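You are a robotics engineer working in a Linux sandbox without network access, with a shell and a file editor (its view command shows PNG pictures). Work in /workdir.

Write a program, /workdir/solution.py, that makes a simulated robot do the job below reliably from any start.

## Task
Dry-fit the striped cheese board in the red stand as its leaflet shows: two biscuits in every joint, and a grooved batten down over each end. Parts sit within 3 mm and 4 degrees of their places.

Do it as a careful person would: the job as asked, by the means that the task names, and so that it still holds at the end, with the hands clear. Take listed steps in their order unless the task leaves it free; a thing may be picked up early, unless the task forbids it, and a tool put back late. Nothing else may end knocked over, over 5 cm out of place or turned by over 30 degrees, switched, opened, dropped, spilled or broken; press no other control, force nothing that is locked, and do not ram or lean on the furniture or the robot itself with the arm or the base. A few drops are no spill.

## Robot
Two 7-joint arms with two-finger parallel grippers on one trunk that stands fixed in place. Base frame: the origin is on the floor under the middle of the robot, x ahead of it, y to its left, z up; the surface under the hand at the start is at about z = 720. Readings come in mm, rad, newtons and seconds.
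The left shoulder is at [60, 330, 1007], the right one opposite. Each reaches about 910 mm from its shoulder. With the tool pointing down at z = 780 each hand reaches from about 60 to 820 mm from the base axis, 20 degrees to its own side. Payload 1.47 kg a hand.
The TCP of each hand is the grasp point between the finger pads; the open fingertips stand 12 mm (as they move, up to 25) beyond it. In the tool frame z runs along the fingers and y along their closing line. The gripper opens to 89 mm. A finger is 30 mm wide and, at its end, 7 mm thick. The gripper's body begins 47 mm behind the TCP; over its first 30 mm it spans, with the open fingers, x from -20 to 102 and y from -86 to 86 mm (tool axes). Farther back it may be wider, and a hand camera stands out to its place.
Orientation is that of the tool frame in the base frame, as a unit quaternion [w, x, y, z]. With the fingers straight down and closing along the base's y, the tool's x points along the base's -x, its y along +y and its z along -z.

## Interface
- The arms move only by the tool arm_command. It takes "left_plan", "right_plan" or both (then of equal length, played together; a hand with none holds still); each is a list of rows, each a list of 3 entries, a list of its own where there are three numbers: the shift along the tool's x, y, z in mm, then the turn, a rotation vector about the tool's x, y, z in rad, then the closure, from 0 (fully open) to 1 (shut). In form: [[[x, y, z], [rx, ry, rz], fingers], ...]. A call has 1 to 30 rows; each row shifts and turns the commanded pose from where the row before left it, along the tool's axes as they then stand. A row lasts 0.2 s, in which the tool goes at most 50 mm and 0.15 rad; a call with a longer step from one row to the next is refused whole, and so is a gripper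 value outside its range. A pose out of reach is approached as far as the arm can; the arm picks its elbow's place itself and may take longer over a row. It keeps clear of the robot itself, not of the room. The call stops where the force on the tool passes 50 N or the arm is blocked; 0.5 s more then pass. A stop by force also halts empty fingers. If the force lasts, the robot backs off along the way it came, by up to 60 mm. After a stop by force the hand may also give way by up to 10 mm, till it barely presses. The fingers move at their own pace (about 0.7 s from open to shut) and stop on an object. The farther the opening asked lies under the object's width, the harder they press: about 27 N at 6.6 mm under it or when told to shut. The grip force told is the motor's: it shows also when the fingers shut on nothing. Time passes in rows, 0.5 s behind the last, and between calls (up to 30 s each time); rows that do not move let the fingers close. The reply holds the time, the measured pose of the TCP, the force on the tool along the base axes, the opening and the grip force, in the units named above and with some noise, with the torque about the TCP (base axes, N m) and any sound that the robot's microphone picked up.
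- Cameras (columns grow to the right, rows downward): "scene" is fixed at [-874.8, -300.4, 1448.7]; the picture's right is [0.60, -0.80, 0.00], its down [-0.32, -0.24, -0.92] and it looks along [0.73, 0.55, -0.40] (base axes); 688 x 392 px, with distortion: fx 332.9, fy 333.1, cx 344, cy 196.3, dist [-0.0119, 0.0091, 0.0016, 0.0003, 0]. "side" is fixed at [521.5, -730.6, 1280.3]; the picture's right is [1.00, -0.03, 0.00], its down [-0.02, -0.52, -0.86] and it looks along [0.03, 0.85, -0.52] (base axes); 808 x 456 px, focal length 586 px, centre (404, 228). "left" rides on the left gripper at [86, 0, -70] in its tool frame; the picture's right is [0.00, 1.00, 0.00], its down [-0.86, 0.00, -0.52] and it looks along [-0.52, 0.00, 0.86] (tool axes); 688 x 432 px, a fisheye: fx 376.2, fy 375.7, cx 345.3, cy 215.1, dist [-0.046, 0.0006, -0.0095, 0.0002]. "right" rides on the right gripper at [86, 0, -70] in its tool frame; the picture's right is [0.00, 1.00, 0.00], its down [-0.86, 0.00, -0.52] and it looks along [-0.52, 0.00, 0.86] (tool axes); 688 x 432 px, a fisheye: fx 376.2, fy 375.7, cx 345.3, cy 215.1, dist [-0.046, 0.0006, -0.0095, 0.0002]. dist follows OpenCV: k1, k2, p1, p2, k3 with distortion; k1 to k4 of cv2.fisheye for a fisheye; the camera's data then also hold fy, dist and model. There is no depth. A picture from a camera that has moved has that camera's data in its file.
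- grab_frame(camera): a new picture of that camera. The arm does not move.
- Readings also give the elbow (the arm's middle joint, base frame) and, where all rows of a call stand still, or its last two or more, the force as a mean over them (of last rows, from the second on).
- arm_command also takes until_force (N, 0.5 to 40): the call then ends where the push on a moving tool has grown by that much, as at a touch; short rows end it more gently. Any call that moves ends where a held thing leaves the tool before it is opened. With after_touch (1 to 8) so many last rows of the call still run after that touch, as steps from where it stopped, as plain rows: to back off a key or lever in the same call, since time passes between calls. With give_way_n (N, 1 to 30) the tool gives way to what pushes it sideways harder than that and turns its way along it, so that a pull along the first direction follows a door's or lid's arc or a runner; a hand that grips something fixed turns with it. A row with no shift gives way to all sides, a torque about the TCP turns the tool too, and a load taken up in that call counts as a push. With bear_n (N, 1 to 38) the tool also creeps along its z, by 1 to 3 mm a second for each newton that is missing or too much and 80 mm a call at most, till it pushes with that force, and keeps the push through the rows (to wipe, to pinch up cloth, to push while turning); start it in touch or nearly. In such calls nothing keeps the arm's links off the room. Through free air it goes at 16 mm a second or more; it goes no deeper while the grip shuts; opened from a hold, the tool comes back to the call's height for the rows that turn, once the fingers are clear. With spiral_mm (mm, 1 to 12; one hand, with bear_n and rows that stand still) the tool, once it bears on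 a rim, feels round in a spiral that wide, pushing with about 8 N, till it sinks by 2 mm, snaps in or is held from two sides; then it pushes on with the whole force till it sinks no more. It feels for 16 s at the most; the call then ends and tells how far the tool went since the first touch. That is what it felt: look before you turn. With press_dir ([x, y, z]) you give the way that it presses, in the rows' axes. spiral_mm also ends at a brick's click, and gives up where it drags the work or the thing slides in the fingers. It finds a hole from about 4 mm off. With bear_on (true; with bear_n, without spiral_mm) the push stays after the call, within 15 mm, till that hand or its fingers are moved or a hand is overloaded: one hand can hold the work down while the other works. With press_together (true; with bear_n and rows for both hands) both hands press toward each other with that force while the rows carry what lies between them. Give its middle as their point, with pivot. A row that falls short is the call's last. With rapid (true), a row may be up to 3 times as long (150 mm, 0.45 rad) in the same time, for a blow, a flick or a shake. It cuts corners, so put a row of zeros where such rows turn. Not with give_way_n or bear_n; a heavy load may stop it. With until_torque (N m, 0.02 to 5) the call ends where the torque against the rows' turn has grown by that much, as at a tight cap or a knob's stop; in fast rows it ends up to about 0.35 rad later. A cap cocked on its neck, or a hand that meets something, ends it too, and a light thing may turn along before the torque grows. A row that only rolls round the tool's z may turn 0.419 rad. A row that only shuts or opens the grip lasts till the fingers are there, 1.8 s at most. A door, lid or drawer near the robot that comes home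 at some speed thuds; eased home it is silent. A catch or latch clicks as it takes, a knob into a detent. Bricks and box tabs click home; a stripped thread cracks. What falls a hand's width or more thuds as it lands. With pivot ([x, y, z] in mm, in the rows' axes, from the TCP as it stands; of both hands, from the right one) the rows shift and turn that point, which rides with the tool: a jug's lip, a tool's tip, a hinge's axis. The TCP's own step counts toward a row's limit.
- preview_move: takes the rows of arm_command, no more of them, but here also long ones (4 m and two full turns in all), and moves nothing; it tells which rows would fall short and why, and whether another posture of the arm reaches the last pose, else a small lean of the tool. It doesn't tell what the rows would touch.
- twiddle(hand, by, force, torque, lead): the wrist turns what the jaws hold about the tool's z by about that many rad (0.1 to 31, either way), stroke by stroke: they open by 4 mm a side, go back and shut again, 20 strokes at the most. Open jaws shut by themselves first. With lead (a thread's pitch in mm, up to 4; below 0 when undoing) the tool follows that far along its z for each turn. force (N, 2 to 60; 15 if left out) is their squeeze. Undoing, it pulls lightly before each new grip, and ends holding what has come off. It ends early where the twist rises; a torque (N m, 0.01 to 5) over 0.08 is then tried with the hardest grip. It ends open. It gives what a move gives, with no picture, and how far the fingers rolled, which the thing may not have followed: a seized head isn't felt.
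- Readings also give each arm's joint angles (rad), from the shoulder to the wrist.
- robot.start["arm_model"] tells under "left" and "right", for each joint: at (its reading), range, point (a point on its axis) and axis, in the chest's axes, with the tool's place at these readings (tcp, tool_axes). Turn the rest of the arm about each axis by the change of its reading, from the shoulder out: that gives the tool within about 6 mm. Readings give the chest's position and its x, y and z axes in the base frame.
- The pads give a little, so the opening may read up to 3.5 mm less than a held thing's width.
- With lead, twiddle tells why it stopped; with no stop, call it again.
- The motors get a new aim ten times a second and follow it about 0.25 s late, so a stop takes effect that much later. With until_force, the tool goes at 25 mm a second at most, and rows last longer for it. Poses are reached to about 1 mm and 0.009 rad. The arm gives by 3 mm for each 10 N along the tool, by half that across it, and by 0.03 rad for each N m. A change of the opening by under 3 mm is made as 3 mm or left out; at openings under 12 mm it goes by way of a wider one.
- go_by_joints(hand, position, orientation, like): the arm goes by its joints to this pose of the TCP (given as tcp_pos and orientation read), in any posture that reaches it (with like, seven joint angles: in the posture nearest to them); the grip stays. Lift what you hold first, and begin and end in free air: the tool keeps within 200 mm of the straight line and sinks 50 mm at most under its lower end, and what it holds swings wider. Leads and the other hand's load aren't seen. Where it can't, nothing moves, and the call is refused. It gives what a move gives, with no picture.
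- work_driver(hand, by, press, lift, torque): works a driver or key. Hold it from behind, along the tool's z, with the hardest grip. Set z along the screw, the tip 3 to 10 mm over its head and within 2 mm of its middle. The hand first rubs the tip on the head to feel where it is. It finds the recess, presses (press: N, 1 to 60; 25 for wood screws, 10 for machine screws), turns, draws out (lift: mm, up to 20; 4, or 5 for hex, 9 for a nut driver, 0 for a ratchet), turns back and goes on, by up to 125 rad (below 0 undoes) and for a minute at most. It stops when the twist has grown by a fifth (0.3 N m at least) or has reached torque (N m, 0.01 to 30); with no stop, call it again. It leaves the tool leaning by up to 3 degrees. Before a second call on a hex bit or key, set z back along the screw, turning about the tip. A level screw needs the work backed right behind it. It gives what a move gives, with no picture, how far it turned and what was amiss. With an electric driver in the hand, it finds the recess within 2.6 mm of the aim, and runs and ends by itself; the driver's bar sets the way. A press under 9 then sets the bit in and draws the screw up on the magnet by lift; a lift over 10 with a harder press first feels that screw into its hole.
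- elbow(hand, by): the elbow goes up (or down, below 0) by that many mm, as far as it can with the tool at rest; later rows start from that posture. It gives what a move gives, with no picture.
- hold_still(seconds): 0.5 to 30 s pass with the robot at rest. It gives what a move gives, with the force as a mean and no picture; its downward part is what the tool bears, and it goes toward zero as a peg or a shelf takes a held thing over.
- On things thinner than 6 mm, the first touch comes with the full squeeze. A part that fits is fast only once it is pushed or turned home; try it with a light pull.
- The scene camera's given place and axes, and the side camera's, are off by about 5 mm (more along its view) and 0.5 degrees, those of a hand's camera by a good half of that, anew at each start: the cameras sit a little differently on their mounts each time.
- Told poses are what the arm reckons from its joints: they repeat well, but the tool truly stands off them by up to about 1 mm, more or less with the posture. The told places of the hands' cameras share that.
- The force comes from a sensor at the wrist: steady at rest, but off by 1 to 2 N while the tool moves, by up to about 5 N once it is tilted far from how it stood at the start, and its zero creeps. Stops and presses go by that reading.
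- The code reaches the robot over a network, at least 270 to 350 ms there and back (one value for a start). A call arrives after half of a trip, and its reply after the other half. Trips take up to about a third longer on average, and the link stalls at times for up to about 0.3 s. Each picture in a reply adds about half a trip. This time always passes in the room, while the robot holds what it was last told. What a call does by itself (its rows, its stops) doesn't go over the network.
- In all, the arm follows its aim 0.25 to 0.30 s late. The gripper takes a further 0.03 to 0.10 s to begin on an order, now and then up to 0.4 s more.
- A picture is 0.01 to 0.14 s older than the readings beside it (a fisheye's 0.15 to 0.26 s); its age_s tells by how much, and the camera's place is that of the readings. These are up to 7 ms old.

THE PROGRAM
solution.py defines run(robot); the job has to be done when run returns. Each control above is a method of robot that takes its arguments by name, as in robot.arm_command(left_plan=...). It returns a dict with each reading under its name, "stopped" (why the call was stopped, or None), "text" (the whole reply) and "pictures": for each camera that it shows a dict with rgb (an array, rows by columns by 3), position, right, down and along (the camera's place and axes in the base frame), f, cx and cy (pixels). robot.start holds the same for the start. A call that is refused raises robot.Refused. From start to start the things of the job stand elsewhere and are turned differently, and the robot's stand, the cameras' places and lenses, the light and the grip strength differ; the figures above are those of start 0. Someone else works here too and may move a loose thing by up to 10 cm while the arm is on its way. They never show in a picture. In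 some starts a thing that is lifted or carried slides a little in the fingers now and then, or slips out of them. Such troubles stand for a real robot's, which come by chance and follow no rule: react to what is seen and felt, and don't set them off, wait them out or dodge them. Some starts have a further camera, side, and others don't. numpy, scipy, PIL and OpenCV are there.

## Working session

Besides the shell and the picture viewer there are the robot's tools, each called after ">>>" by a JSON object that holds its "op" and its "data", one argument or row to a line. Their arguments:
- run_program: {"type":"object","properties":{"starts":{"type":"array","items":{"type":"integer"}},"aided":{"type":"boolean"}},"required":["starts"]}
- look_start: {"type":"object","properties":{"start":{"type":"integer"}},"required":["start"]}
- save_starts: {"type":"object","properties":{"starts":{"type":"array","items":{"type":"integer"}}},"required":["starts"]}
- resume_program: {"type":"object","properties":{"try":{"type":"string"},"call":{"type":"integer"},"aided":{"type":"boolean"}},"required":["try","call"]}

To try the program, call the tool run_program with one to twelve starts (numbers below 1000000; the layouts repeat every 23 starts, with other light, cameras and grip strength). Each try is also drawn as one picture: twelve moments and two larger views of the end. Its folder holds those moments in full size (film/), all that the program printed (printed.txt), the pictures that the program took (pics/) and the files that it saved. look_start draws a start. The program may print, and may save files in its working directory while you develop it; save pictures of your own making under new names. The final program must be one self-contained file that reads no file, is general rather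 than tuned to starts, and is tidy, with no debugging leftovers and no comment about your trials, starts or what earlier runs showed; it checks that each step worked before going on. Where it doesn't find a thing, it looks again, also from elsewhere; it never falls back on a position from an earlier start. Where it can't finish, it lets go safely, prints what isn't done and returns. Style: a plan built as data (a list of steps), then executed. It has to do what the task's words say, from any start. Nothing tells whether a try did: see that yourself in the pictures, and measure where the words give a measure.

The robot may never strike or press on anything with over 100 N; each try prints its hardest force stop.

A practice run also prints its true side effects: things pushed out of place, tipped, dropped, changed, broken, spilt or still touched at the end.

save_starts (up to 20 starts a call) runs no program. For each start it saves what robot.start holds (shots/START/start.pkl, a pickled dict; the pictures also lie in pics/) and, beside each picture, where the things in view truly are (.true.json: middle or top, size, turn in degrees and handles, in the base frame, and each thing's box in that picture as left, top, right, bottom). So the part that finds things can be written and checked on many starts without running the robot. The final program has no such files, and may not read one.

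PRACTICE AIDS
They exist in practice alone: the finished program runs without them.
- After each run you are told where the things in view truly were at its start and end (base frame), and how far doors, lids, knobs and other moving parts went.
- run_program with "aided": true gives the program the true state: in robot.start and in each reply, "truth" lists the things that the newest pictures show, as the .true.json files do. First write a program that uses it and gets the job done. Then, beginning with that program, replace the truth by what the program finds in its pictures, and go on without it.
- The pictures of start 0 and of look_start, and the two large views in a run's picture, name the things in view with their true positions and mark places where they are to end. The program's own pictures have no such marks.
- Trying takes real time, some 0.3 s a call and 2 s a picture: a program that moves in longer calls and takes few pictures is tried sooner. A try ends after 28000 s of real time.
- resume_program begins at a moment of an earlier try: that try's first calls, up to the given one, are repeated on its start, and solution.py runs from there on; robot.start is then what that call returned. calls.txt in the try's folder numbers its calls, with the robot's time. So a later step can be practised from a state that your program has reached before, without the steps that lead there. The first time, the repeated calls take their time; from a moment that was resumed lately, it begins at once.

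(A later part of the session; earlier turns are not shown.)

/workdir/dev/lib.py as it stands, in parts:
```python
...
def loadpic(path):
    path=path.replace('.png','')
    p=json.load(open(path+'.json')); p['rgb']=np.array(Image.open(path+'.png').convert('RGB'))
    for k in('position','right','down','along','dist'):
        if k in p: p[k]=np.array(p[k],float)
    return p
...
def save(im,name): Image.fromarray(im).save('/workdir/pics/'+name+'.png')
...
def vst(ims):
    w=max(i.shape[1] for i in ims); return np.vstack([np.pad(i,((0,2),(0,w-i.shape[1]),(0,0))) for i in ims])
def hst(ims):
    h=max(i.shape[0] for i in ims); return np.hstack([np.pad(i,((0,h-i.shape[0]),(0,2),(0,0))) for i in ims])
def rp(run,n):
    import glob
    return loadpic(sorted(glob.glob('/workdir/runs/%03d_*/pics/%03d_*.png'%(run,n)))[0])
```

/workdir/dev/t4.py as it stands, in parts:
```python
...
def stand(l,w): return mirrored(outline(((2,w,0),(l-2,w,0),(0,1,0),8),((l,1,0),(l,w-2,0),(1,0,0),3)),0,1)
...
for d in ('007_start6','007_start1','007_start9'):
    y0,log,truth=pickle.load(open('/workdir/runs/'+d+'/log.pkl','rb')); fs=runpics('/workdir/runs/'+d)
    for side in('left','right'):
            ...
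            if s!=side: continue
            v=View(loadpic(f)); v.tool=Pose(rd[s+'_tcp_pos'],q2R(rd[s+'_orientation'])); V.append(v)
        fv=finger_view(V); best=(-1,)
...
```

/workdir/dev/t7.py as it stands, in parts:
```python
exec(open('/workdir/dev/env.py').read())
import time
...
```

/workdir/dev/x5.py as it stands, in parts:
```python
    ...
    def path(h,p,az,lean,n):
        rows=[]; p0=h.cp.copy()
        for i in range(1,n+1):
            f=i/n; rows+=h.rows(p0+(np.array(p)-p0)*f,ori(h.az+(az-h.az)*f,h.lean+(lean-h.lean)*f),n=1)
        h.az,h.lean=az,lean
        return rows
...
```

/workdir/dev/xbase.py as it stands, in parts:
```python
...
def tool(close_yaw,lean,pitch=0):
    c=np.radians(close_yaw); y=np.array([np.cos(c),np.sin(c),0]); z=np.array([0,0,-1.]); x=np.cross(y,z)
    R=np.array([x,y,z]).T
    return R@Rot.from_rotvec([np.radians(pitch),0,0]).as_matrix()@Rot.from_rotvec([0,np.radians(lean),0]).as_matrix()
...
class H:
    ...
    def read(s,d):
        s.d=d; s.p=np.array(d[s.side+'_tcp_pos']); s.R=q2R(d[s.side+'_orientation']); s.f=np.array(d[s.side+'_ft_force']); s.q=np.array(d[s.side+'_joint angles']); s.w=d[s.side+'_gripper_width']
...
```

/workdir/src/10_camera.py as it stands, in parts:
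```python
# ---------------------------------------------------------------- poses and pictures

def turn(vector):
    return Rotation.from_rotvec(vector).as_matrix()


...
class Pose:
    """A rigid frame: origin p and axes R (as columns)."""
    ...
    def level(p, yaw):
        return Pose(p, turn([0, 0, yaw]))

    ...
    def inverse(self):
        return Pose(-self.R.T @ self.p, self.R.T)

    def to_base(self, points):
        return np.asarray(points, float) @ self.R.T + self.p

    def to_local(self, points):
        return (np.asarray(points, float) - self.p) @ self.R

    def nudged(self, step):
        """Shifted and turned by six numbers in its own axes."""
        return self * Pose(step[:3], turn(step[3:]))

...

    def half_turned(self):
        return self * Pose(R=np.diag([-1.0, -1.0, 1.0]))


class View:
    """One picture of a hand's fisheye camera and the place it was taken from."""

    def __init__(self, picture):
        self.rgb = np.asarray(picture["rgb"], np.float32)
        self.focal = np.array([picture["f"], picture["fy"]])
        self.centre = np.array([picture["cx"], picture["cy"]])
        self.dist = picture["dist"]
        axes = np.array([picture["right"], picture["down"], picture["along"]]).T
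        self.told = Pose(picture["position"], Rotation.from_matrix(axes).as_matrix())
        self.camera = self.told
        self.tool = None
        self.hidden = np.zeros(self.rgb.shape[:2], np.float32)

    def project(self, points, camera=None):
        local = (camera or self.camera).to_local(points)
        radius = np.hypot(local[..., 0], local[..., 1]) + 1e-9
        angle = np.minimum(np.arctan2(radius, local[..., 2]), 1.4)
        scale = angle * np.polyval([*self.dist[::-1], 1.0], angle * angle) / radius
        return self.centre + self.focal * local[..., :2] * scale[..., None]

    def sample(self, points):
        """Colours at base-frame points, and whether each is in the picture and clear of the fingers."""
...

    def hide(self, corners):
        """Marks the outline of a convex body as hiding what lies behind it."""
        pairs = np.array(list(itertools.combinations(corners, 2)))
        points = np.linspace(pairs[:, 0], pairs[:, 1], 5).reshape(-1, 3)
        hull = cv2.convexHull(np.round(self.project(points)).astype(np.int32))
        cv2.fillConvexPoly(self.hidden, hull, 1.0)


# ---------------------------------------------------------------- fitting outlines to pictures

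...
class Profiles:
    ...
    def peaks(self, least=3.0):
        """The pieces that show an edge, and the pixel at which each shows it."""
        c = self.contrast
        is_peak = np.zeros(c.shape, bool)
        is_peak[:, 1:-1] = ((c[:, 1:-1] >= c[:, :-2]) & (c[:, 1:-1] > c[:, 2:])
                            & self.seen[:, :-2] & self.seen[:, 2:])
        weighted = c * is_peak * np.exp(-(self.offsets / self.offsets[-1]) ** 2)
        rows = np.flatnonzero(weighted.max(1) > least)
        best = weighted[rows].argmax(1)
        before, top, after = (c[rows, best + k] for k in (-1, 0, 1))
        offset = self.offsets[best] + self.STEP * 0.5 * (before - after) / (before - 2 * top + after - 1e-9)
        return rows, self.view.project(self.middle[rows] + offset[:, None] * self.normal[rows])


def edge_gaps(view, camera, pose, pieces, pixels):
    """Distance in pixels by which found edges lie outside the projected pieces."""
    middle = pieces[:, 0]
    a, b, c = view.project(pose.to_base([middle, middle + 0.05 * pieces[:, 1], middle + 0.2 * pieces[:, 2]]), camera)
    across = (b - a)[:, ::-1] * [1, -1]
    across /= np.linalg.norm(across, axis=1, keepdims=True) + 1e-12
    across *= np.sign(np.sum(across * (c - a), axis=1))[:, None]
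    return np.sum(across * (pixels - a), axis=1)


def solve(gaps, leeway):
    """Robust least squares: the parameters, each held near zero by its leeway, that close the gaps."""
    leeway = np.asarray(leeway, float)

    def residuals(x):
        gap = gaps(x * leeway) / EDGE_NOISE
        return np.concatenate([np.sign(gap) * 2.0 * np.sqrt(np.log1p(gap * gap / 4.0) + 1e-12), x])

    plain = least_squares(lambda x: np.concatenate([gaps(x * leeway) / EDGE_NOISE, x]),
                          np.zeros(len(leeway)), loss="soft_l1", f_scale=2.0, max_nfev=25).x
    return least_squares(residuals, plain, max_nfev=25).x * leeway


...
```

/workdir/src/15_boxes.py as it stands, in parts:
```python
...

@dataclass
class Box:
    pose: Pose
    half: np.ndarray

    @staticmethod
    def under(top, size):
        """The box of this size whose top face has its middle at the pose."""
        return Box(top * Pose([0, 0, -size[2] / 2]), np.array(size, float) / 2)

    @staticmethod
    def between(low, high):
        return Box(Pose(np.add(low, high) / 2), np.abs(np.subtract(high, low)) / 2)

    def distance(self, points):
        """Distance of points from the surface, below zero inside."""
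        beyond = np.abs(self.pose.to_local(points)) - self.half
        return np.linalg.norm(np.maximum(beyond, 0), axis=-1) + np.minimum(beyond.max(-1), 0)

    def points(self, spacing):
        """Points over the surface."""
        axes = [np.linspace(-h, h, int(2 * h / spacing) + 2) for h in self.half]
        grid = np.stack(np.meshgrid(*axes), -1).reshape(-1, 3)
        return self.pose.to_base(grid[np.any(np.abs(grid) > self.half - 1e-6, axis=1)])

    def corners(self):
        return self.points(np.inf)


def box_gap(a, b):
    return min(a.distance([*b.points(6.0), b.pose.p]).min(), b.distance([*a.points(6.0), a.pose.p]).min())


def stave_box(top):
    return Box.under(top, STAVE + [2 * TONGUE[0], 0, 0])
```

View /workdir/pics/a.png

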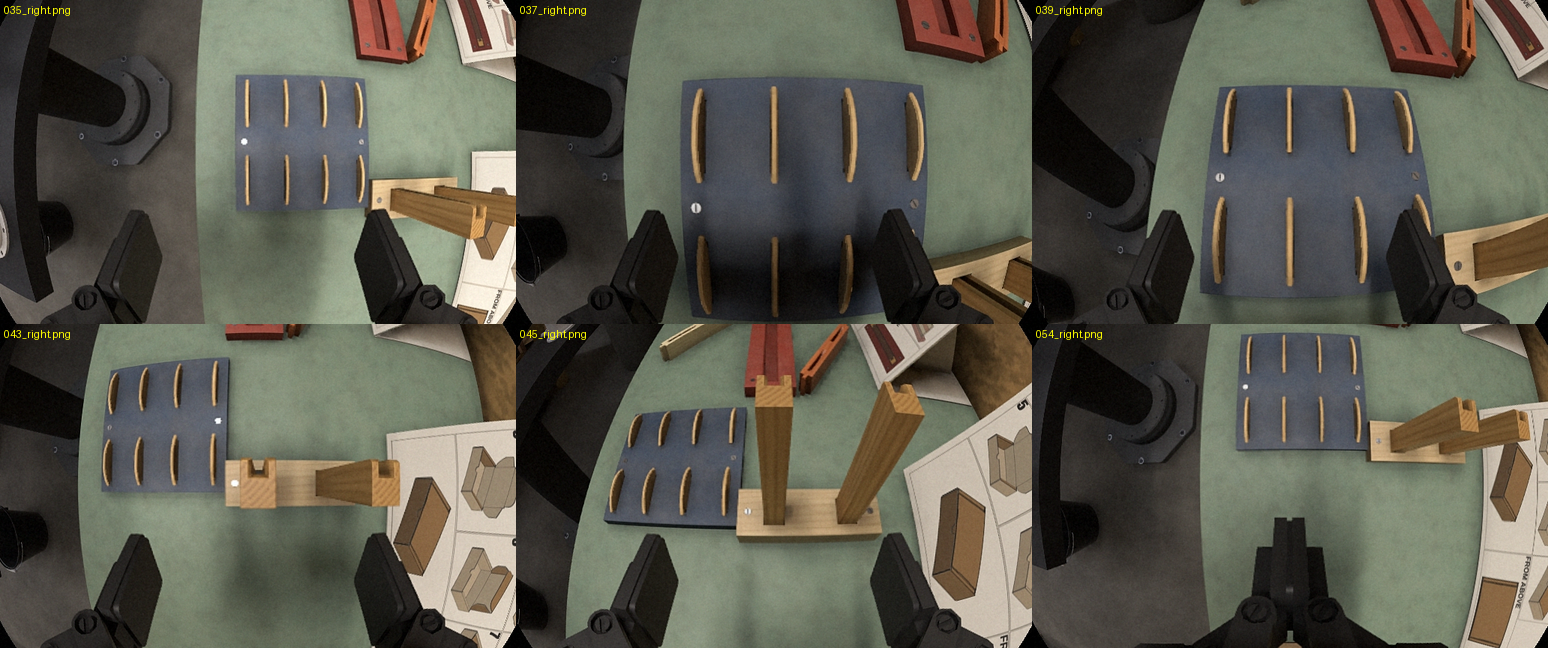

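```bash
cd /workdir && cp -r src dev/src_v0 && cat > src/00_head.py <<'E'
"""Dry-fits the striped cheese board in the red stand. Lengths are in mm, angles in rad unless named in degrees."""

import copy
import itertools
import math
from dataclasses import dataclass

import cv2
import numpy as np
from scipy.ndimage import gaussian_filter1d, minimum_filter1d
from scipy.optimize import least_squares
from scipy.spatial.transform import Rotation

UP = np.array([0.0, 0.0, 1.0])

# The kit. A part's own axes start in its middle and run along its length, across its thickness and out of the
# side that it is held by: the top of a stave or biscuit, the back of a batten.
BENCH_Z = 720.0
STAND = np.array([260.0, 70.0, 20.0])
POCKET_DEPTH = 12.0
STAVE = np.array([180.0, 18.0, 34.0])
TONGUE = np.array([8.0, 5.0])
SLOT_OFFSET = 48.0
BISCUIT = np.array([56.0, 4.0, 23.0])
BISCUIT_RACKED_Z = BENCH_Z + 17.3
RACK = np.array([165.0, 165.0, 11.0])
BATTEN = np.array([170.0, 18.0, 26.0])
GROOVE = np.array([10.0, 10.0])
BATTEN_RACKED_Z = BENCH_Z + 91.0
HOLDER_Z = BENCH_Z + 26.0

E
python3 - <<'E'
s=open('/workdir/src/10_camera.py').read()
i=s.index('# ---------------------------------------------------------------- fitting outlines')
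s=s[:i]
s=s.replace('''    def half_turned(self):
        return self * Pose(R=np.diag([-1.0, -1.0, 1.0]))
''','''    def half_turned(self, axis=2):
        return self * Pose(R=np.diag(np.where(np.arange(3) == axis, 1.0, -1.0)))
''')
s=s.replace('''    def __init__(self, picture):
''','''    def __init__(self, picture, camera):
''')
s=s.replace('''        axes = np.array([picture["right"], picture["down"], picture["along"]]).T
        self.told = Pose(picture["position"], Rotation.from_matrix(axes).as_matrix())
        self.camera = self.told
        self.tool = None
''','''        self.camera = camera
''')
s=s.replace('''    def hide(self, corners):
        """Marks the outline of a convex body as hiding what lies behind it."""
        pairs = np.array(list(itertools.combinations(corners, 2)))
        points = np.linspace(pairs[:, 0], pairs[:, 1], 5).reshape(-1, 3)
        hull = cv2.convexHull(np.round(self.project(points)).astype(np.int32))
        cv2.fillConvexPoly(self.hidden, hull, 1.0)
''','''    def behind(self, boxes):
        """The same picture without what these boxes cover."""
        view = copy.copy(self)
        view.hidden = self.hidden.copy()
        for box in boxes:
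            for piece in box.split(30.0):
                hull = cv2.convexHull(np.round(self.project(piece.corners())).astype(np.int32))
                cv2.fillConvexPoly(view.hidden, hull, 1.0)
        return view
''')
box='''@dataclass
class Box:
    pose: Pose
    half: np.ndarray

    @staticmethod
    def between(low, high):
        return Box(Pose(np.add(low, high) / 2), np.abs(np.subtract(high, low)) / 2)

    def carried(self, frame):
        return Box(frame * self.pose, self.half)

    def grown(self, by):
        return Box(self.pose, self.half + by)

    def distance(self, points):
        """Distance of points from the surface, below zero inside."""
        beyond = np.abs(self.pose.to_local(points)) - self.half
        return np.linalg.norm(np.maximum(beyond, 0), axis=-1) + np.minimum(beyond.max(-1), 0)

    def points(self, spacing):
        """Points over the surface."""
        axes = [np.linspace(-h, h, int(2 * h / spacing) + 2) for h in self.half]
        grid = np.stack(np.meshgrid(*axes), -1).reshape(-1, 3)
        return self.pose.to_base(grid[np.any(np.abs(grid) > self.half - 1e-6, axis=1)])

    def corners(self):
        return self.points(np.inf)

    def split(self, longest):
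        counts = np.ceil(2 * self.half / longest).astype(int)
        half = self.half / counts
        return [Box(self.pose * Pose((2 * np.array(index) + 1) * half - self.half), half)
                for index in np.ndindex(*counts)]

    def gap(self, other):
        return min(a.distance([*b.points(6.0), b.pose.p]).min() for a, b in ((self, other), (other, self)))


'''
s=s.replace('class View:',box+'class View:').replace('poses and pictures','poses, boxes and pictures')
open('/workdir/src/10_camera.py','w').write(s)
E
rm src/15_boxes.py
cat > src/12_edges.py <<'E'
# ---------------------------------------------------------------- fitting shapes to the edges in pictures

EDGE_NOISE = 0.25  # pixels


def facing(pieces, eye):
    """Edge pieces (middle, half span, outward direction) with that direction made square to the line of sight."""
    normal = np.cross(pieces[:, 1], pieces[:, 0] - eye)
    normal /= np.linalg.norm(normal, axis=1, keepdims=True)
    normal *= np.where(np.sum(normal * pieces[:, 2], axis=1) < 0, -1.0, 1.0)[:, None]
    return np.stack([pieces[:, 0], pieces[:, 1], normal], axis=1)


def cut_edge(start, end, count, *directions):
    """An edge as short pieces: rows of middle, half span and the directions given."""
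    ends = np.linspace(start, end, count + 1)
    return [[(a + b) / 2, (b - a) / 2, *directions] for a, b in zip(ends, ends[1:])]


class Shape:
    """A prism. The section is its outline, anticlockwise in the first two of the axes named."""

    def __init__(self, size, section, axes, piece):
        self.half = np.array(size, float) / 2
        rise = UP * self.half[axes[2]]
        corners = np.array([[*point, 0.0] for point in section])
        sides = np.roll(corners, -1, axis=0) - corners
        sides /= np.linalg.norm(sides, axis=1, keepdims=True)
        normals = np.cross(sides, UP)
        sharp = np.sum(sides * np.roll(sides, 1, axis=0), axis=1) < 0.8
        pieces = []
        for i, (corner, side, normal) in enumerate(zip(corners, sides, normals)):
            j = (i + 1) % len(corners)
            start, end = corner + side * sharp[i], corners[j] - side * sharp[j]
            for way in (1, -1):
                count = math.ceil(np.linalg.norm(end - start) / piece[abs(side[0]) < 0.5])
                pieces += cut_edge(start + way * rise, end + way * rise, count, normal, way * UP)
            if sharp[i] and np.cross(sides[i - 1], side)[2] > 0:
                count = math.ceil(2 * rise[2] / max(piece))
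                pieces += cut_edge(corner - rise + UP, corner + rise - UP, count, normal, normals[i - 1])
        self.pieces = np.array(pieces)[..., np.argsort(axes)]

    def box(self, pose):
        return Box(pose, self.half)

    def edges(self, view, pose, floor):
        """The pieces that border a face turned to the camera and lie above the floor."""
        eye = pose.to_local(view.camera.p)
        middle, span, first, second = self.pieces.transpose(1, 0, 2)
        sight = (eye - middle) / np.linalg.norm(eye - middle, axis=1, keepdims=True)
        shown = np.maximum(np.sum(first * sight, axis=1), np.sum(second * sight, axis=1)) > 0.2
        shown &= pose.to_base(middle)[:, 2] > floor
        return facing(np.stack([middle, span, first + second], axis=1)[shown], eye)


def both_ends(half_section):
    return [*half_section, *[(-u, -v) for u, v in half_section]]


def stave_section():
    (x, y), (tip, tongue) = STAVE[:2] / 2, (STAVE[0] / 2 + TONGUE[0], TONGUE[1] / 2)
    return both_ends([(x, -y), (x, -tongue), (tip, -tongue), (tip, tongue), (x, tongue), (x, y)])


def biscuit_section():
    x, z = BISCUIT[[0, 2]] / 2
    radius = (x * x + z * z) / (2 * z)
    angles = np.linspace(1, -1, 9)[:-1] * math.asin(x / radius)
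    return both_ends([(radius * math.sin(a), radius * math.cos(a) + z - radius) for a in angles])


def batten_section():
    (y, z), groove, floor = BATTEN[1:] / 2, GROOVE[0] / 2, GROOVE[1] - BATTEN[2] / 2
    return [(y, -z), (y, z), (-y, z), (-y, -z), (-groove, -z), (-groove, floor), (groove, floor), (groove, -z)]


STAND_SHAPE = Shape(STAND, both_ends([STAND[:2] * (0.5, -0.5), STAND[:2] / 2]), (0, 1, 2), (20.0, 9.0))
STAVE_SHAPE = Shape(STAVE + [2 * TONGUE[0], 0, 0], stave_section(), (0, 1, 2), (12.0, 2.5))
BISCUIT_SHAPE = Shape(BISCUIT, biscuit_section(), (0, 2, 1), (10.0, 10.0))
BATTEN_SHAPE = Shape(BATTEN, batten_section(), (1, 2, 0), (4.5, 12.0))


class Profiles:
    """Colour contrast across each edge piece, as a function of the offset from it."""

    STEP = 0.15

    def __init__(self, view, pose, pieces, reach, brighter_outside=False):
        self.view, self.pieces = view, pieces
        self.middle = pose.to_base(pieces[:, 0])
        span, self.normal = pieces[:, 1] @ pose.R.T, pieces[:, 2] @ pose.R.T
        margin = 8
        count = int(reach / self.STEP) + margin
        offsets = np.arange(-count, count + 1) * self.STEP
        along = np.linspace(-0.92, 0.92, 13)
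        points = (self.middle[:, None, None] + along[:, None, None] * span[:, None, None]
                  + offsets[:, None] * self.normal[:, None, None])
        colours, seen = view.sample(points)
        slope = gaussian_filter1d(colours.mean(1), 2.5, axis=1, order=1) / self.STEP
        contrast = np.maximum(slope.sum(2), 0) / 1.7 if brighter_outside else np.linalg.norm(slope, axis=2)
        self.seen = minimum_filter1d(seen.all(1), 9, axis=1)[:, margin:-margin]
        self.contrast = contrast[:, margin:-margin] * self.seen
        self.offsets = offsets[margin:-margin]

    def support(self, shifts):
        """How well the pieces lie on edges when they are offset by each row of shifts."""
        value = np.log1p(self.contrast / 6.0)
        index = np.clip(np.round((shifts - self.offsets[0]) / self.STEP).astype(int), 0, len(self.offsets) - 1)
        return value[np.arange(len(value)), index].sum(-1)

    def peaks(self, least=3.0):
        """The pieces that show an edge, and the pixel at which each shows it."""
        c = self.contrast
        is_peak = np.zeros(c.shape, bool)
        is_peak[:, 1:-1] = ((c[:, 1:-1] >= c[:, :-2]) & (c[:, 1:-1] > c[:, 2:])
                            & self.seen[:, :-2] & self.seen[:, 2:])
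        weighted = c * is_peak * np.exp(-(self.offsets / self.offsets[-1]) ** 2)
        rows = np.flatnonzero(weighted.max(1) > least)
        best = weighted[rows].argmax(1)
        before, top, after = (c[rows, best + k] for k in (-1, 0, 1))
        offset = self.offsets[best] + self.STEP * 0.5 * (before - after) / (before - 2 * top + after - 1e-9)
        return self.pieces[rows], self.view.project(self.middle[rows] + offset[:, None] * self.normal[rows])

    def in_sight(self):
        return self.pieces[self.seen[:, len(self.offsets) // 2]]


def edge_gaps(view, camera, pose, pieces, pixels):
    """Distance in pixels by which found edges lie outside the projected pieces."""
    middle = pieces[:, 0]
    a, b, c = view.project(pose.to_base([middle, middle + 0.05 * pieces[:, 1], middle + 0.2 * pieces[:, 2]]), camera)
    across = (b - a)[:, ::-1] * [1, -1]
    across /= np.linalg.norm(across, axis=1, keepdims=True) + 1e-12
    across *= np.sign(np.sum(across * (c - a), axis=1))[:, None]
    return np.sum(across * (pixels - a), axis=1)


def solve(gaps, leeway):
    """Robust least squares: the parameters, each held near zero by its leeway, that close the gaps."""
    leeway = np.asarray(leeway, float)

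    def residuals(x):
        gap = gaps(x * leeway) / EDGE_NOISE
        return np.concatenate([np.sign(gap) * 2.0 * np.sqrt(np.log1p(gap * gap / 4.0) + 1e-12), x])

    plain = least_squares(lambda x: np.concatenate([gaps(x * leeway) / EDGE_NOISE, x]),
                          np.zeros(len(leeway)), loss="soft_l1", f_scale=2.0, max_nfev=25).x
    return least_squares(residuals, plain, max_nfev=25).x * leeway


def best_step(views, shape, pose, slack, floor):
    """Coarse search, within the slack, for the shift and turn with most edge support."""
    pitch = np.array([0.6] * 3 + [0.6 / shape.half.max()] * 3)
    counts = np.minimum(np.ceil(np.divide(slack, pitch)), 20).astype(int)
    steps = np.stack(np.meshgrid(*[np.linspace(-s, s, 2 * n + 1) for s, n in zip(slack, counts)]), -1).reshape(-1, 6)
    score = -0.3 * np.sum((steps / np.maximum(slack, 1e-9)) ** 2, axis=1)
    for view in views:
        pieces = shape.edges(view, pose, floor)
        effect = np.hstack([pieces[:, 2], np.cross(pieces[:, 0], pieces[:, 2])])
        score += Profiles(view, pose, pieces, (np.abs(effect) @ slack).max() + 1.0).support(steps @ effect.T)
    return steps[score.argmax()]


def locate(views, shape, guess, slack, leeway, floor=BENCH_Z + 2):
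    """Moves a guessed pose onto the edges seen.

    Slack is how far to search and leeway how far the guess is trusted, as shifts and turns in its own axes.
    Returns the pose and the share of the edges in sight that were found, lengthwise or crosswise, whichever is less.
    """
    views = [view for view in views if len(shape.edges(view, guess, floor))]
    if not views:
        return guess, 0.0
    step = best_step(views, shape, guess, np.array(slack, float), floor)
    for reach in (1.5, 1.2, 0.9):
        pose, searched = guess.nudged(step[:6]), step[:6] * (np.array(slack) > 0)
        profiles = [Profiles(view, pose, shape.edges(view, pose, floor), reach) for view in views]
        found = [(profile.view, *profile.peaks()) for profile in profiles]

        def gaps(x):
            moved = guess.nudged(searched + x[:6])
            return np.concatenate([edge_gaps(view, view.camera, moved, pieces, pixels) - x[6]
                                   for view, pieces, pixels in found])

        change = solve(gaps, [*leeway, 0.2])
        step = searched + change[:6]
    matched = np.concatenate([pieces for _, pieces, _ in found])[np.abs(gaps(change)) < 1.2]
    in_sight = np.concatenate([profile.in_sight() for profile in profiles])
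    counts = [np.bincount(np.abs(pieces[:, 1, 0]) > 1e-6, minlength=2) for pieces in (matched, in_sight)]
    return guess.nudged(step), float(np.min(counts[0] / np.maximum(counts[1], 1)))


def locate_resting(views, shape, guess, shift, twist, floor=BENCH_Z + 2):
    """Locates a thing that rests at a known height and may only be shifted, and twisted about the vertical."""
    upright = np.abs(guess.R[2]) > 0.7
    slack = [*np.where(upright, 0.0, shift), *np.where(upright, twist, 0.0)]
    leeway = [*np.where(upright, 0.6, 2.0), *np.where(upright, max(twist, 0.004) / 2, 0.003)]
    return locate(views, shape, guess, slack, leeway, floor)


def locate_held(view, shape, guess):
    """Locates a thing between the fingers, where it can only slide and turn in the plane of the pads."""
    swing = 8.0 / shape.half[0]
    return locate([view], shape, guess, [10.0, 0, 6.0, 0, swing, 0], [2.0, 0.3, 2.0, 0.004, swing / 3, 0.004])


E
cat > src/14_gripper.py <<'E'
# ---------------------------------------------------------------- the gripper and its camera

FULL_OPENING = 89.0
FINGER_REACH = 24.5  # from the TCP to the fingertips, nearly shut
FINGER_WIDTH = 30.0
CAMERA_TILT = math.radians(31.1)
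NOMINAL_MOUNT = Pose([86, 0, -70], turn([0, -CAMERA_TILT, 0]) @ turn([0, 0, math.pi / 2]))
BODY = [Box.between((-25, -56, -100), (35, 56, -45)), Box.between((-40, -42, -200), (40, 42, -90)),
        Box.between((30, -16, -100), (112, 16, -62)), Box.between((-55, -55, -300), (55, 55, -200))]


def finger_boxes(opening):
    """The fingers and their links in tool axes."""
    tip, x, y = FINGER_REACH - 14.0 * (opening / FULL_OPENING) ** 2.2, FINGER_WIDTH / 2, opening / 2
    stages = [(7.5, tip - 20, tip), (13.5, tip - 45, tip - 16), (28.0, tip - 62, tip - 40), (53.0 - 0.25 * y, -80, -38)]
    return [Box.between((-x, side * y, low), (x, side * (y + thickness), high))
            for thickness, low, high in stages for side in (1, -1)]


def open_finger_edges():
    """What the camera sees of the fully open fingers against the background, in tool axes."""
    lines = [((15, 47.3, 10.2), (15, 50.8, 10.2), 1, (0, 0, 1)),
             ((11, 44.4, 10.2), (-9, 44.4, 10.1), 3, (0, 0, 1)),
             ((-14.25, 44.4, 5), (-14.25, 44.4, -20), 4, (-1, 0, 0)),
             ((15, 52.1, 8.5), (15, 52.1, -5), 2, (0, 1, 0)),
             ((15, 53.1, -9), (15, 53.15, -27), 3, (0, 1, 0)),
             ((9, 65.2, -36.8), (9, 71.5, -43.1), 2, (0, 0.74, 0.67))]
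    pieces = facing(np.array([piece for line in lines for piece in cut_edge(*line)]), NOMINAL_MOUNT.p)
    return np.concatenate([pieces, pieces * [1, -1, 1]])


def calibrate_mount(pictures):
    """Where the camera truly sits on the hand, from the open fingers, and the share of their edges found."""
    view, edges = View(pictures[0], NOMINAL_MOUNT), open_finger_edges()
    view.rgb = np.mean([picture["rgb"] for picture in pictures], axis=0, dtype=np.float32)
    across = np.arange(-7, 7.1, 0.4)
    grid = np.stack(np.meshgrid(across, across, np.arange(-8, 8.1, 1.0)), -1).reshape(-1, 3)
    score = Profiles(view, Pose(), edges, 10.0, brighter_outside=True).support(-grid @ NOMINAL_MOUNT.R.T @ edges[:, 2].T)
    view.camera = NOMINAL_MOUNT.nudged([*grid[score.argmax()], 0, 0, 0])
    for reach in (1.5, 0.9):
        pieces, pixels = Profiles(view, Pose(), edges, reach, brighter_outside=True).peaks(2.0)

        def gaps(x):
            return edge_gaps(view, NOMINAL_MOUNT.nudged(x[:6]), Pose(), pieces, pixels) - x[6]

        step = solve(gaps, [3, 3, 4, 0.005, 0.005, 0.005, 0.2])
        view.camera = NOMINAL_MOUNT.nudged(step[:6])
    return view.camera, np.sum(np.abs(gaps(step)) < 0.8) / len(edges)


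E
mv src/20_find.py dev/old_find.py
cat > dev/env.py <<'E'
import sys,glob,pickle,json,os,time; sys.path.insert(0,'/workdir/dev')
from lib import *
np.set_printoptions(precision=2,suppress=True,linewidth=170)
exec(compile(''.join(open(f).read() for f in sorted(glob.glob('/workdir/src/*.py'))),'sol','exec'))
def q2R(q): return Rotation.from_quat([q[1],q[2],q[3],q[0]]).as_matrix()
def runpics(d): return [f for f in sorted(glob.glob(d+'/pics/*.png')) if not os.path.basename(f).startswith('000')]
def base(view,s=2):
    im=view.rgb.copy(); im[...,2]+=40*view.hidden
    return cv2.resize(np.clip(im,0,255).astype(np.uint8),None,fx=s,fy=s,interpolation=cv2.INTER_CUBIC)
def draw(view,pose,shape,im=None,s=2,c=(0,255,0),floor=722):
    if im is None: im=base(view,s)
    pieces=shape.edges(view,pose,floor)
    a=view.project(pose.to_base(pieces[:,0]-.6*pieces[:,1])); b=view.project(pose.to_base(pieces[:,0]+.6*pieces[:,1]))
    for i in range(len(a)):
        cv2.line(im,tuple((((a[i]+.5)*s-.5)*16).astype(int)),tuple((((b[i]+.5)*s-.5)*16).astype(int)),c,1,cv2.LINE_AA,4)
    return im
def truth(s):
    seen={}
    for f in glob.glob(f'/workdir/shots/{s}/pics/*.true.json'):
        for t in json.load(open(f))['things']: seen[(t['name'],tuple(t['centre']))]=t
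    return list(seen.values())
def told(p): return Pose(p['position'],Rotation.from_matrix(np.array([p['right'],p['down'],p['along']]).T).as_matrix())
def mkview(pic,tool,mount,w):
    v=View(pic,tool*mount); v.tool=tool
    return v.behind([b.grown(0.7).carried(tool) for b in finger_boxes(w)])
def logviews(d,n=None):
    y0,log,tr=pickle.load(open('/workdir/runs/'+d+'/log.pkl','rb')); fs=runpics('/workdir/runs/'+d)
    R=[(s,loadpic(f),Pose(rd[s+'_tcp_pos'],q2R(rd[s+'_orientation']))) for f,(s,rd,_) in list(zip(fs,log))[:n]]
    M={h:calibrate_mount([p for s,p,_ in R if s==h][:2])[0] for h in('left','right')}
    return [mkview(p,t,M[s],88.8) for s,p,t in R]
def show(tag,pose,ref,q):
    d=ref.inverse()*pose; print(tag,'d',d.p,'mrad',(1000*Rotation.from_matrix(d.R).as_rotvec()).round(0),'q %.2f'%q)
E
cat > dev/t8.py <<'E'
exec(open('/workdir/dev/env.py').read())
st=pickle.load(open('shots/21/start.pkl','rb'))
M={h:calibrate_mount([st['pictures'][h]])[0] for h in('left','right')}
T0={h:Pose(st[h+'_tcp_pos'],q2R(st[h+'_orientation'])).inverse()*told(st['pictures'][h]) for h in M}
def V(run,n,h,w):
    p=rp(run,n); return mkview(p,told(p)*T0[h].inverse(),M[h],w)
ims=[]
t=time.time()
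v=V(6,81,'right',20); g=Pose.level([549,-146,737.3],np.pi/2); p,q=locate_resting([v],BISCUIT_SHAPE,g,5,0.1,732); show('bisc',p,g,q); ims.append(draw(v,p,BISCUIT_SHAPE,floor=732))
v0=V(6,85,'right',4); G=v0.tool.inverse()*p
for n in (85,91,94):
    v=V(6,n,'right',4); g=v.tool*G; v2=copy.copy(v); v2.hidden=v.hidden*0; p,q=locate_held(v2,BISCUIT_SHAPE,g); show('held',p,g,q)
    if n>85:
        im=draw(v,p,BISCUIT_SHAPE); g=Pose.level([725,50,745],np.pi/2); p,q=locate_resting([v],STAVE_SHAPE,g,3,0.02,742); show('stave',p,g,q); ims.append(draw(v,p,STAVE_SHAPE,im,floor=742))
        g=Pose.level([725,50,730],np.pi/2); p,q=locate_resting([v],STAND_SHAPE,g,3,0.02); show('stand',p,g,q)
v0=V(6,140,'left',18); G=v0.tool.inverse()*Pose.level([725,50,779],-np.pi/2)
for n in(136,138,140):
    v=V(6,n,'left',18); g=v.tool*G; v2=copy.copy(v); v2.hidden=v.hidden*0; p,q=locate_held(v2,STAVE_SHAPE,g); show('held',p,g,q)
    if n==136:
        v=v.behind([STAVE_SHAPE.box(p).grown(1)]); im=draw(v,p,STAVE_SHAPE)
        g=Pose.level([725,50,745],np.pi/2); p,q=locate_resting([v],STAVE_SHAPE,g,3,0.02,742); show('stave',p,g,q); ims.append(draw(v,p,STAVE_SHAPE,im,floor=742))
v=V(6,146,'left',30); g=Pose.level([725,50,779],np.pi/2); p,q=locate_resting([v],STAVE_SHAPE,g,3,0.02,765); show('stave',p,g,q); ims.append(draw(v,p,STAVE_SHAPE))
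g=Pose.level([725,50,730],np.pi/2); p,q=locate_resting([v],STAND_SHAPE,g,3,0.02); show('stand',p,g,q)
Rb=np.array([[0,0,-1],[1,0,0],[0,-1,0]]).T
for n in(43,45):
    v=V(4,n,'right',88.8); im=None
    for x in(730,800):
        g=Pose([x,-260,811],Rb); p,q=locate_resting([v],BATTEN_SHAPE,g,6,0.15,748); show('batten',p,g,q); im=draw(v,p,BATTEN_SHAPE,im,floor=748)
        p,q=locate_resting([v],BATTEN_SHAPE,g.half_turned(0),6,0.15,748); print('   flipped',q)
ims.append(im)
print(time.time()-t)
save(vst([hst([i[:,300:1100] for i in ims[:3]]),hst([i[:,300:1100] for i in ims[3:5]]+[ims[5][:,500:1300]])]),'a')
E
python3 dev/t8.py
```

```text
Traceback (most recent call last):
  File "/workdir/dev/t8.py", line 1, in <module>
    exec(open('/workdir/dev/env.py').read())
    ~~~~^^^^^^^^^^^^^^^^^^^^^^^^^^^^^^^^^^^^
  File "<string>", line 4, in <module>
  File "sol", line 237, in <module>
  File "sol", line 196, in __init__
TypeError: tuple indices must be integers or slices, not numpy.bool
```

View /workdir/pics/a.png

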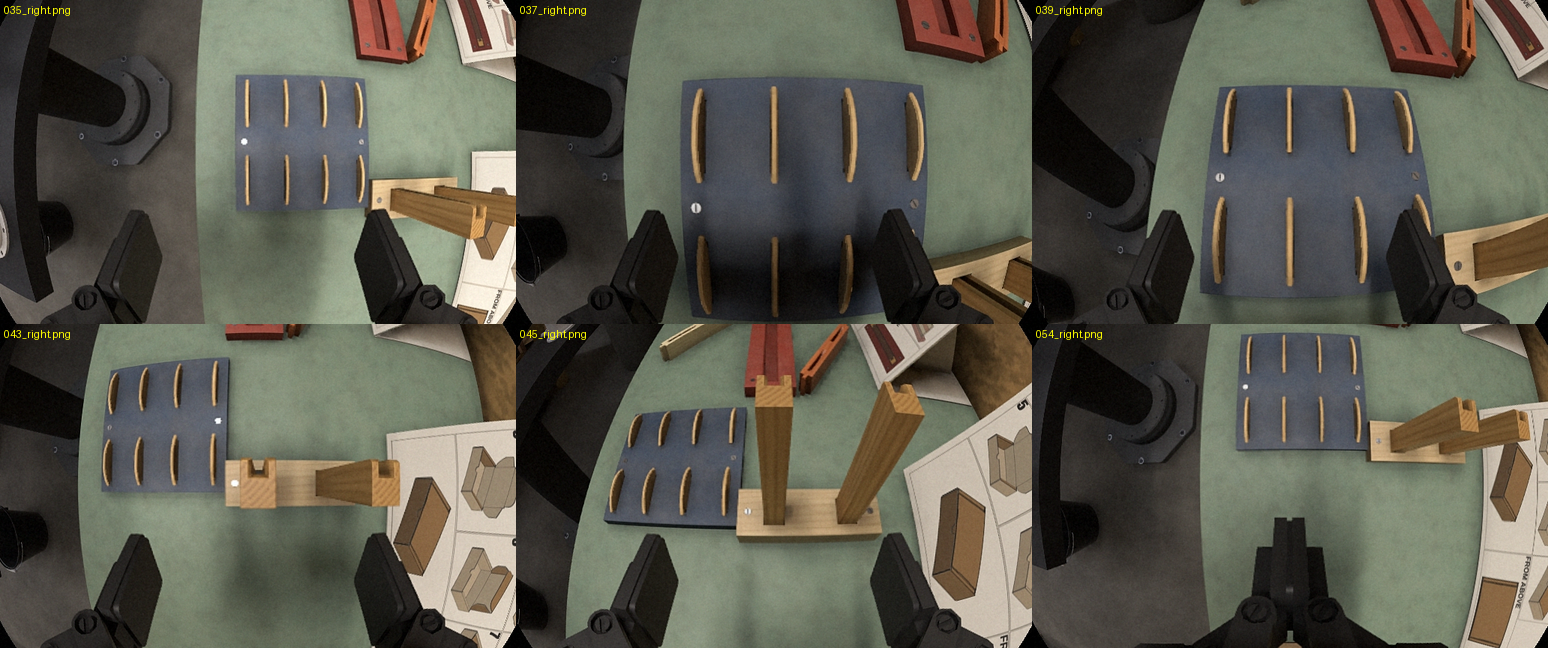

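```bash
cd /workdir && python3 - <<'E'
s=open('src/12_edges.py').read()
s=s.replace('''    """A prism. The section is its outline, anticlockwise in the first two of the axes named."""''','''    """A prism: its section runs anticlockwise in the first two of the axes named, and piece tells how long the
    pieces of its edges are along each of its own axes."""''')
s=s.replace("piece[abs(side[0]) < 0.5])","piece[axes[np.abs(side).argmax()]])").replace("2 * rise[2] / max(piece)","2 * rise[2] / piece[axes[2]]")
s=s.replace("(20.0, 9.0))","(20.0, 9.0, 20.0))").replace("(12.0, 2.5))","(12.0, 2.5, 12.0))").replace("(10.0, 10.0))","(10.0, 4.0, 10.0))").replace("(4.5, 12.0))","(12.0, 4.5, 4.5))")
open('src/12_edges.py','w').write(s)
E
python3 dev/t8.py
```

```text
bisc d [-1.28  1.04  0.79] mrad [ 1.  0. 13.] q 0.81
held d [0.04 0.23 0.56] mrad [-1. 20.  1.] q 0.69
held d [ 1.1  -0.38  2.23] mrad [ -0. 195.  -2.] q 0.81
stave d [-1.31  0.67 -1.01] mrad [-0.  1. -2.] q 1.00
stand d [-1.9   0.96 -0.26] mrad [-1.  0. -0.] q 1.00
held d [ 0.75 -0.36  1.19] mrad [ -2. 151.  -2.] q 0.69
stave d [-0.86  0.63 -0.86] mrad [-0.  0.  1.] q 0.86
stand d [-0.    0.96 -0.24] mrad [ 0.  1. -0.] q 0.00
held d [-1.73  0.27 -1.48] mrad [ -1. -27.   1.] q 0.67
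stave d [ 2.36 -0.06 -0.1 ] mrad [ 0. -1. -1.] q 1.00
held d [-2.54  0.21  1.12] mrad [-0. -8.  2.] q 0.67
held d [-2.48  0.23  0.36] mrad [ -0. -14.  -0.] q 0.67
stave d [ 1.91 -0.66  0.38] mrad [-0.  1. -3.] q 0.83
stand d [ 1.8  -0.17 -0.18] mrad [1. 1. 3.] q 1.00
batten d [ 0.5  -1.08  0.97] mrad [ 1. -0. -0.] q 0.00
   flipped 0.0
batten d [ 0.46 -0.4   0.92] mrad [ 1.  1. -2.] q 0.79
   flipped 0.8333333333333334
batten d [ 0.82 -0.92  2.02] mrad [-1. -3.  0.] q 0.96
   flipped 0.6923076923076923
batten d [ 1.12 -1.36  1.79] mrad [28. -3. -1.] q 0.77
   flipped 0.5416666666666666
2.0902068614959717
```

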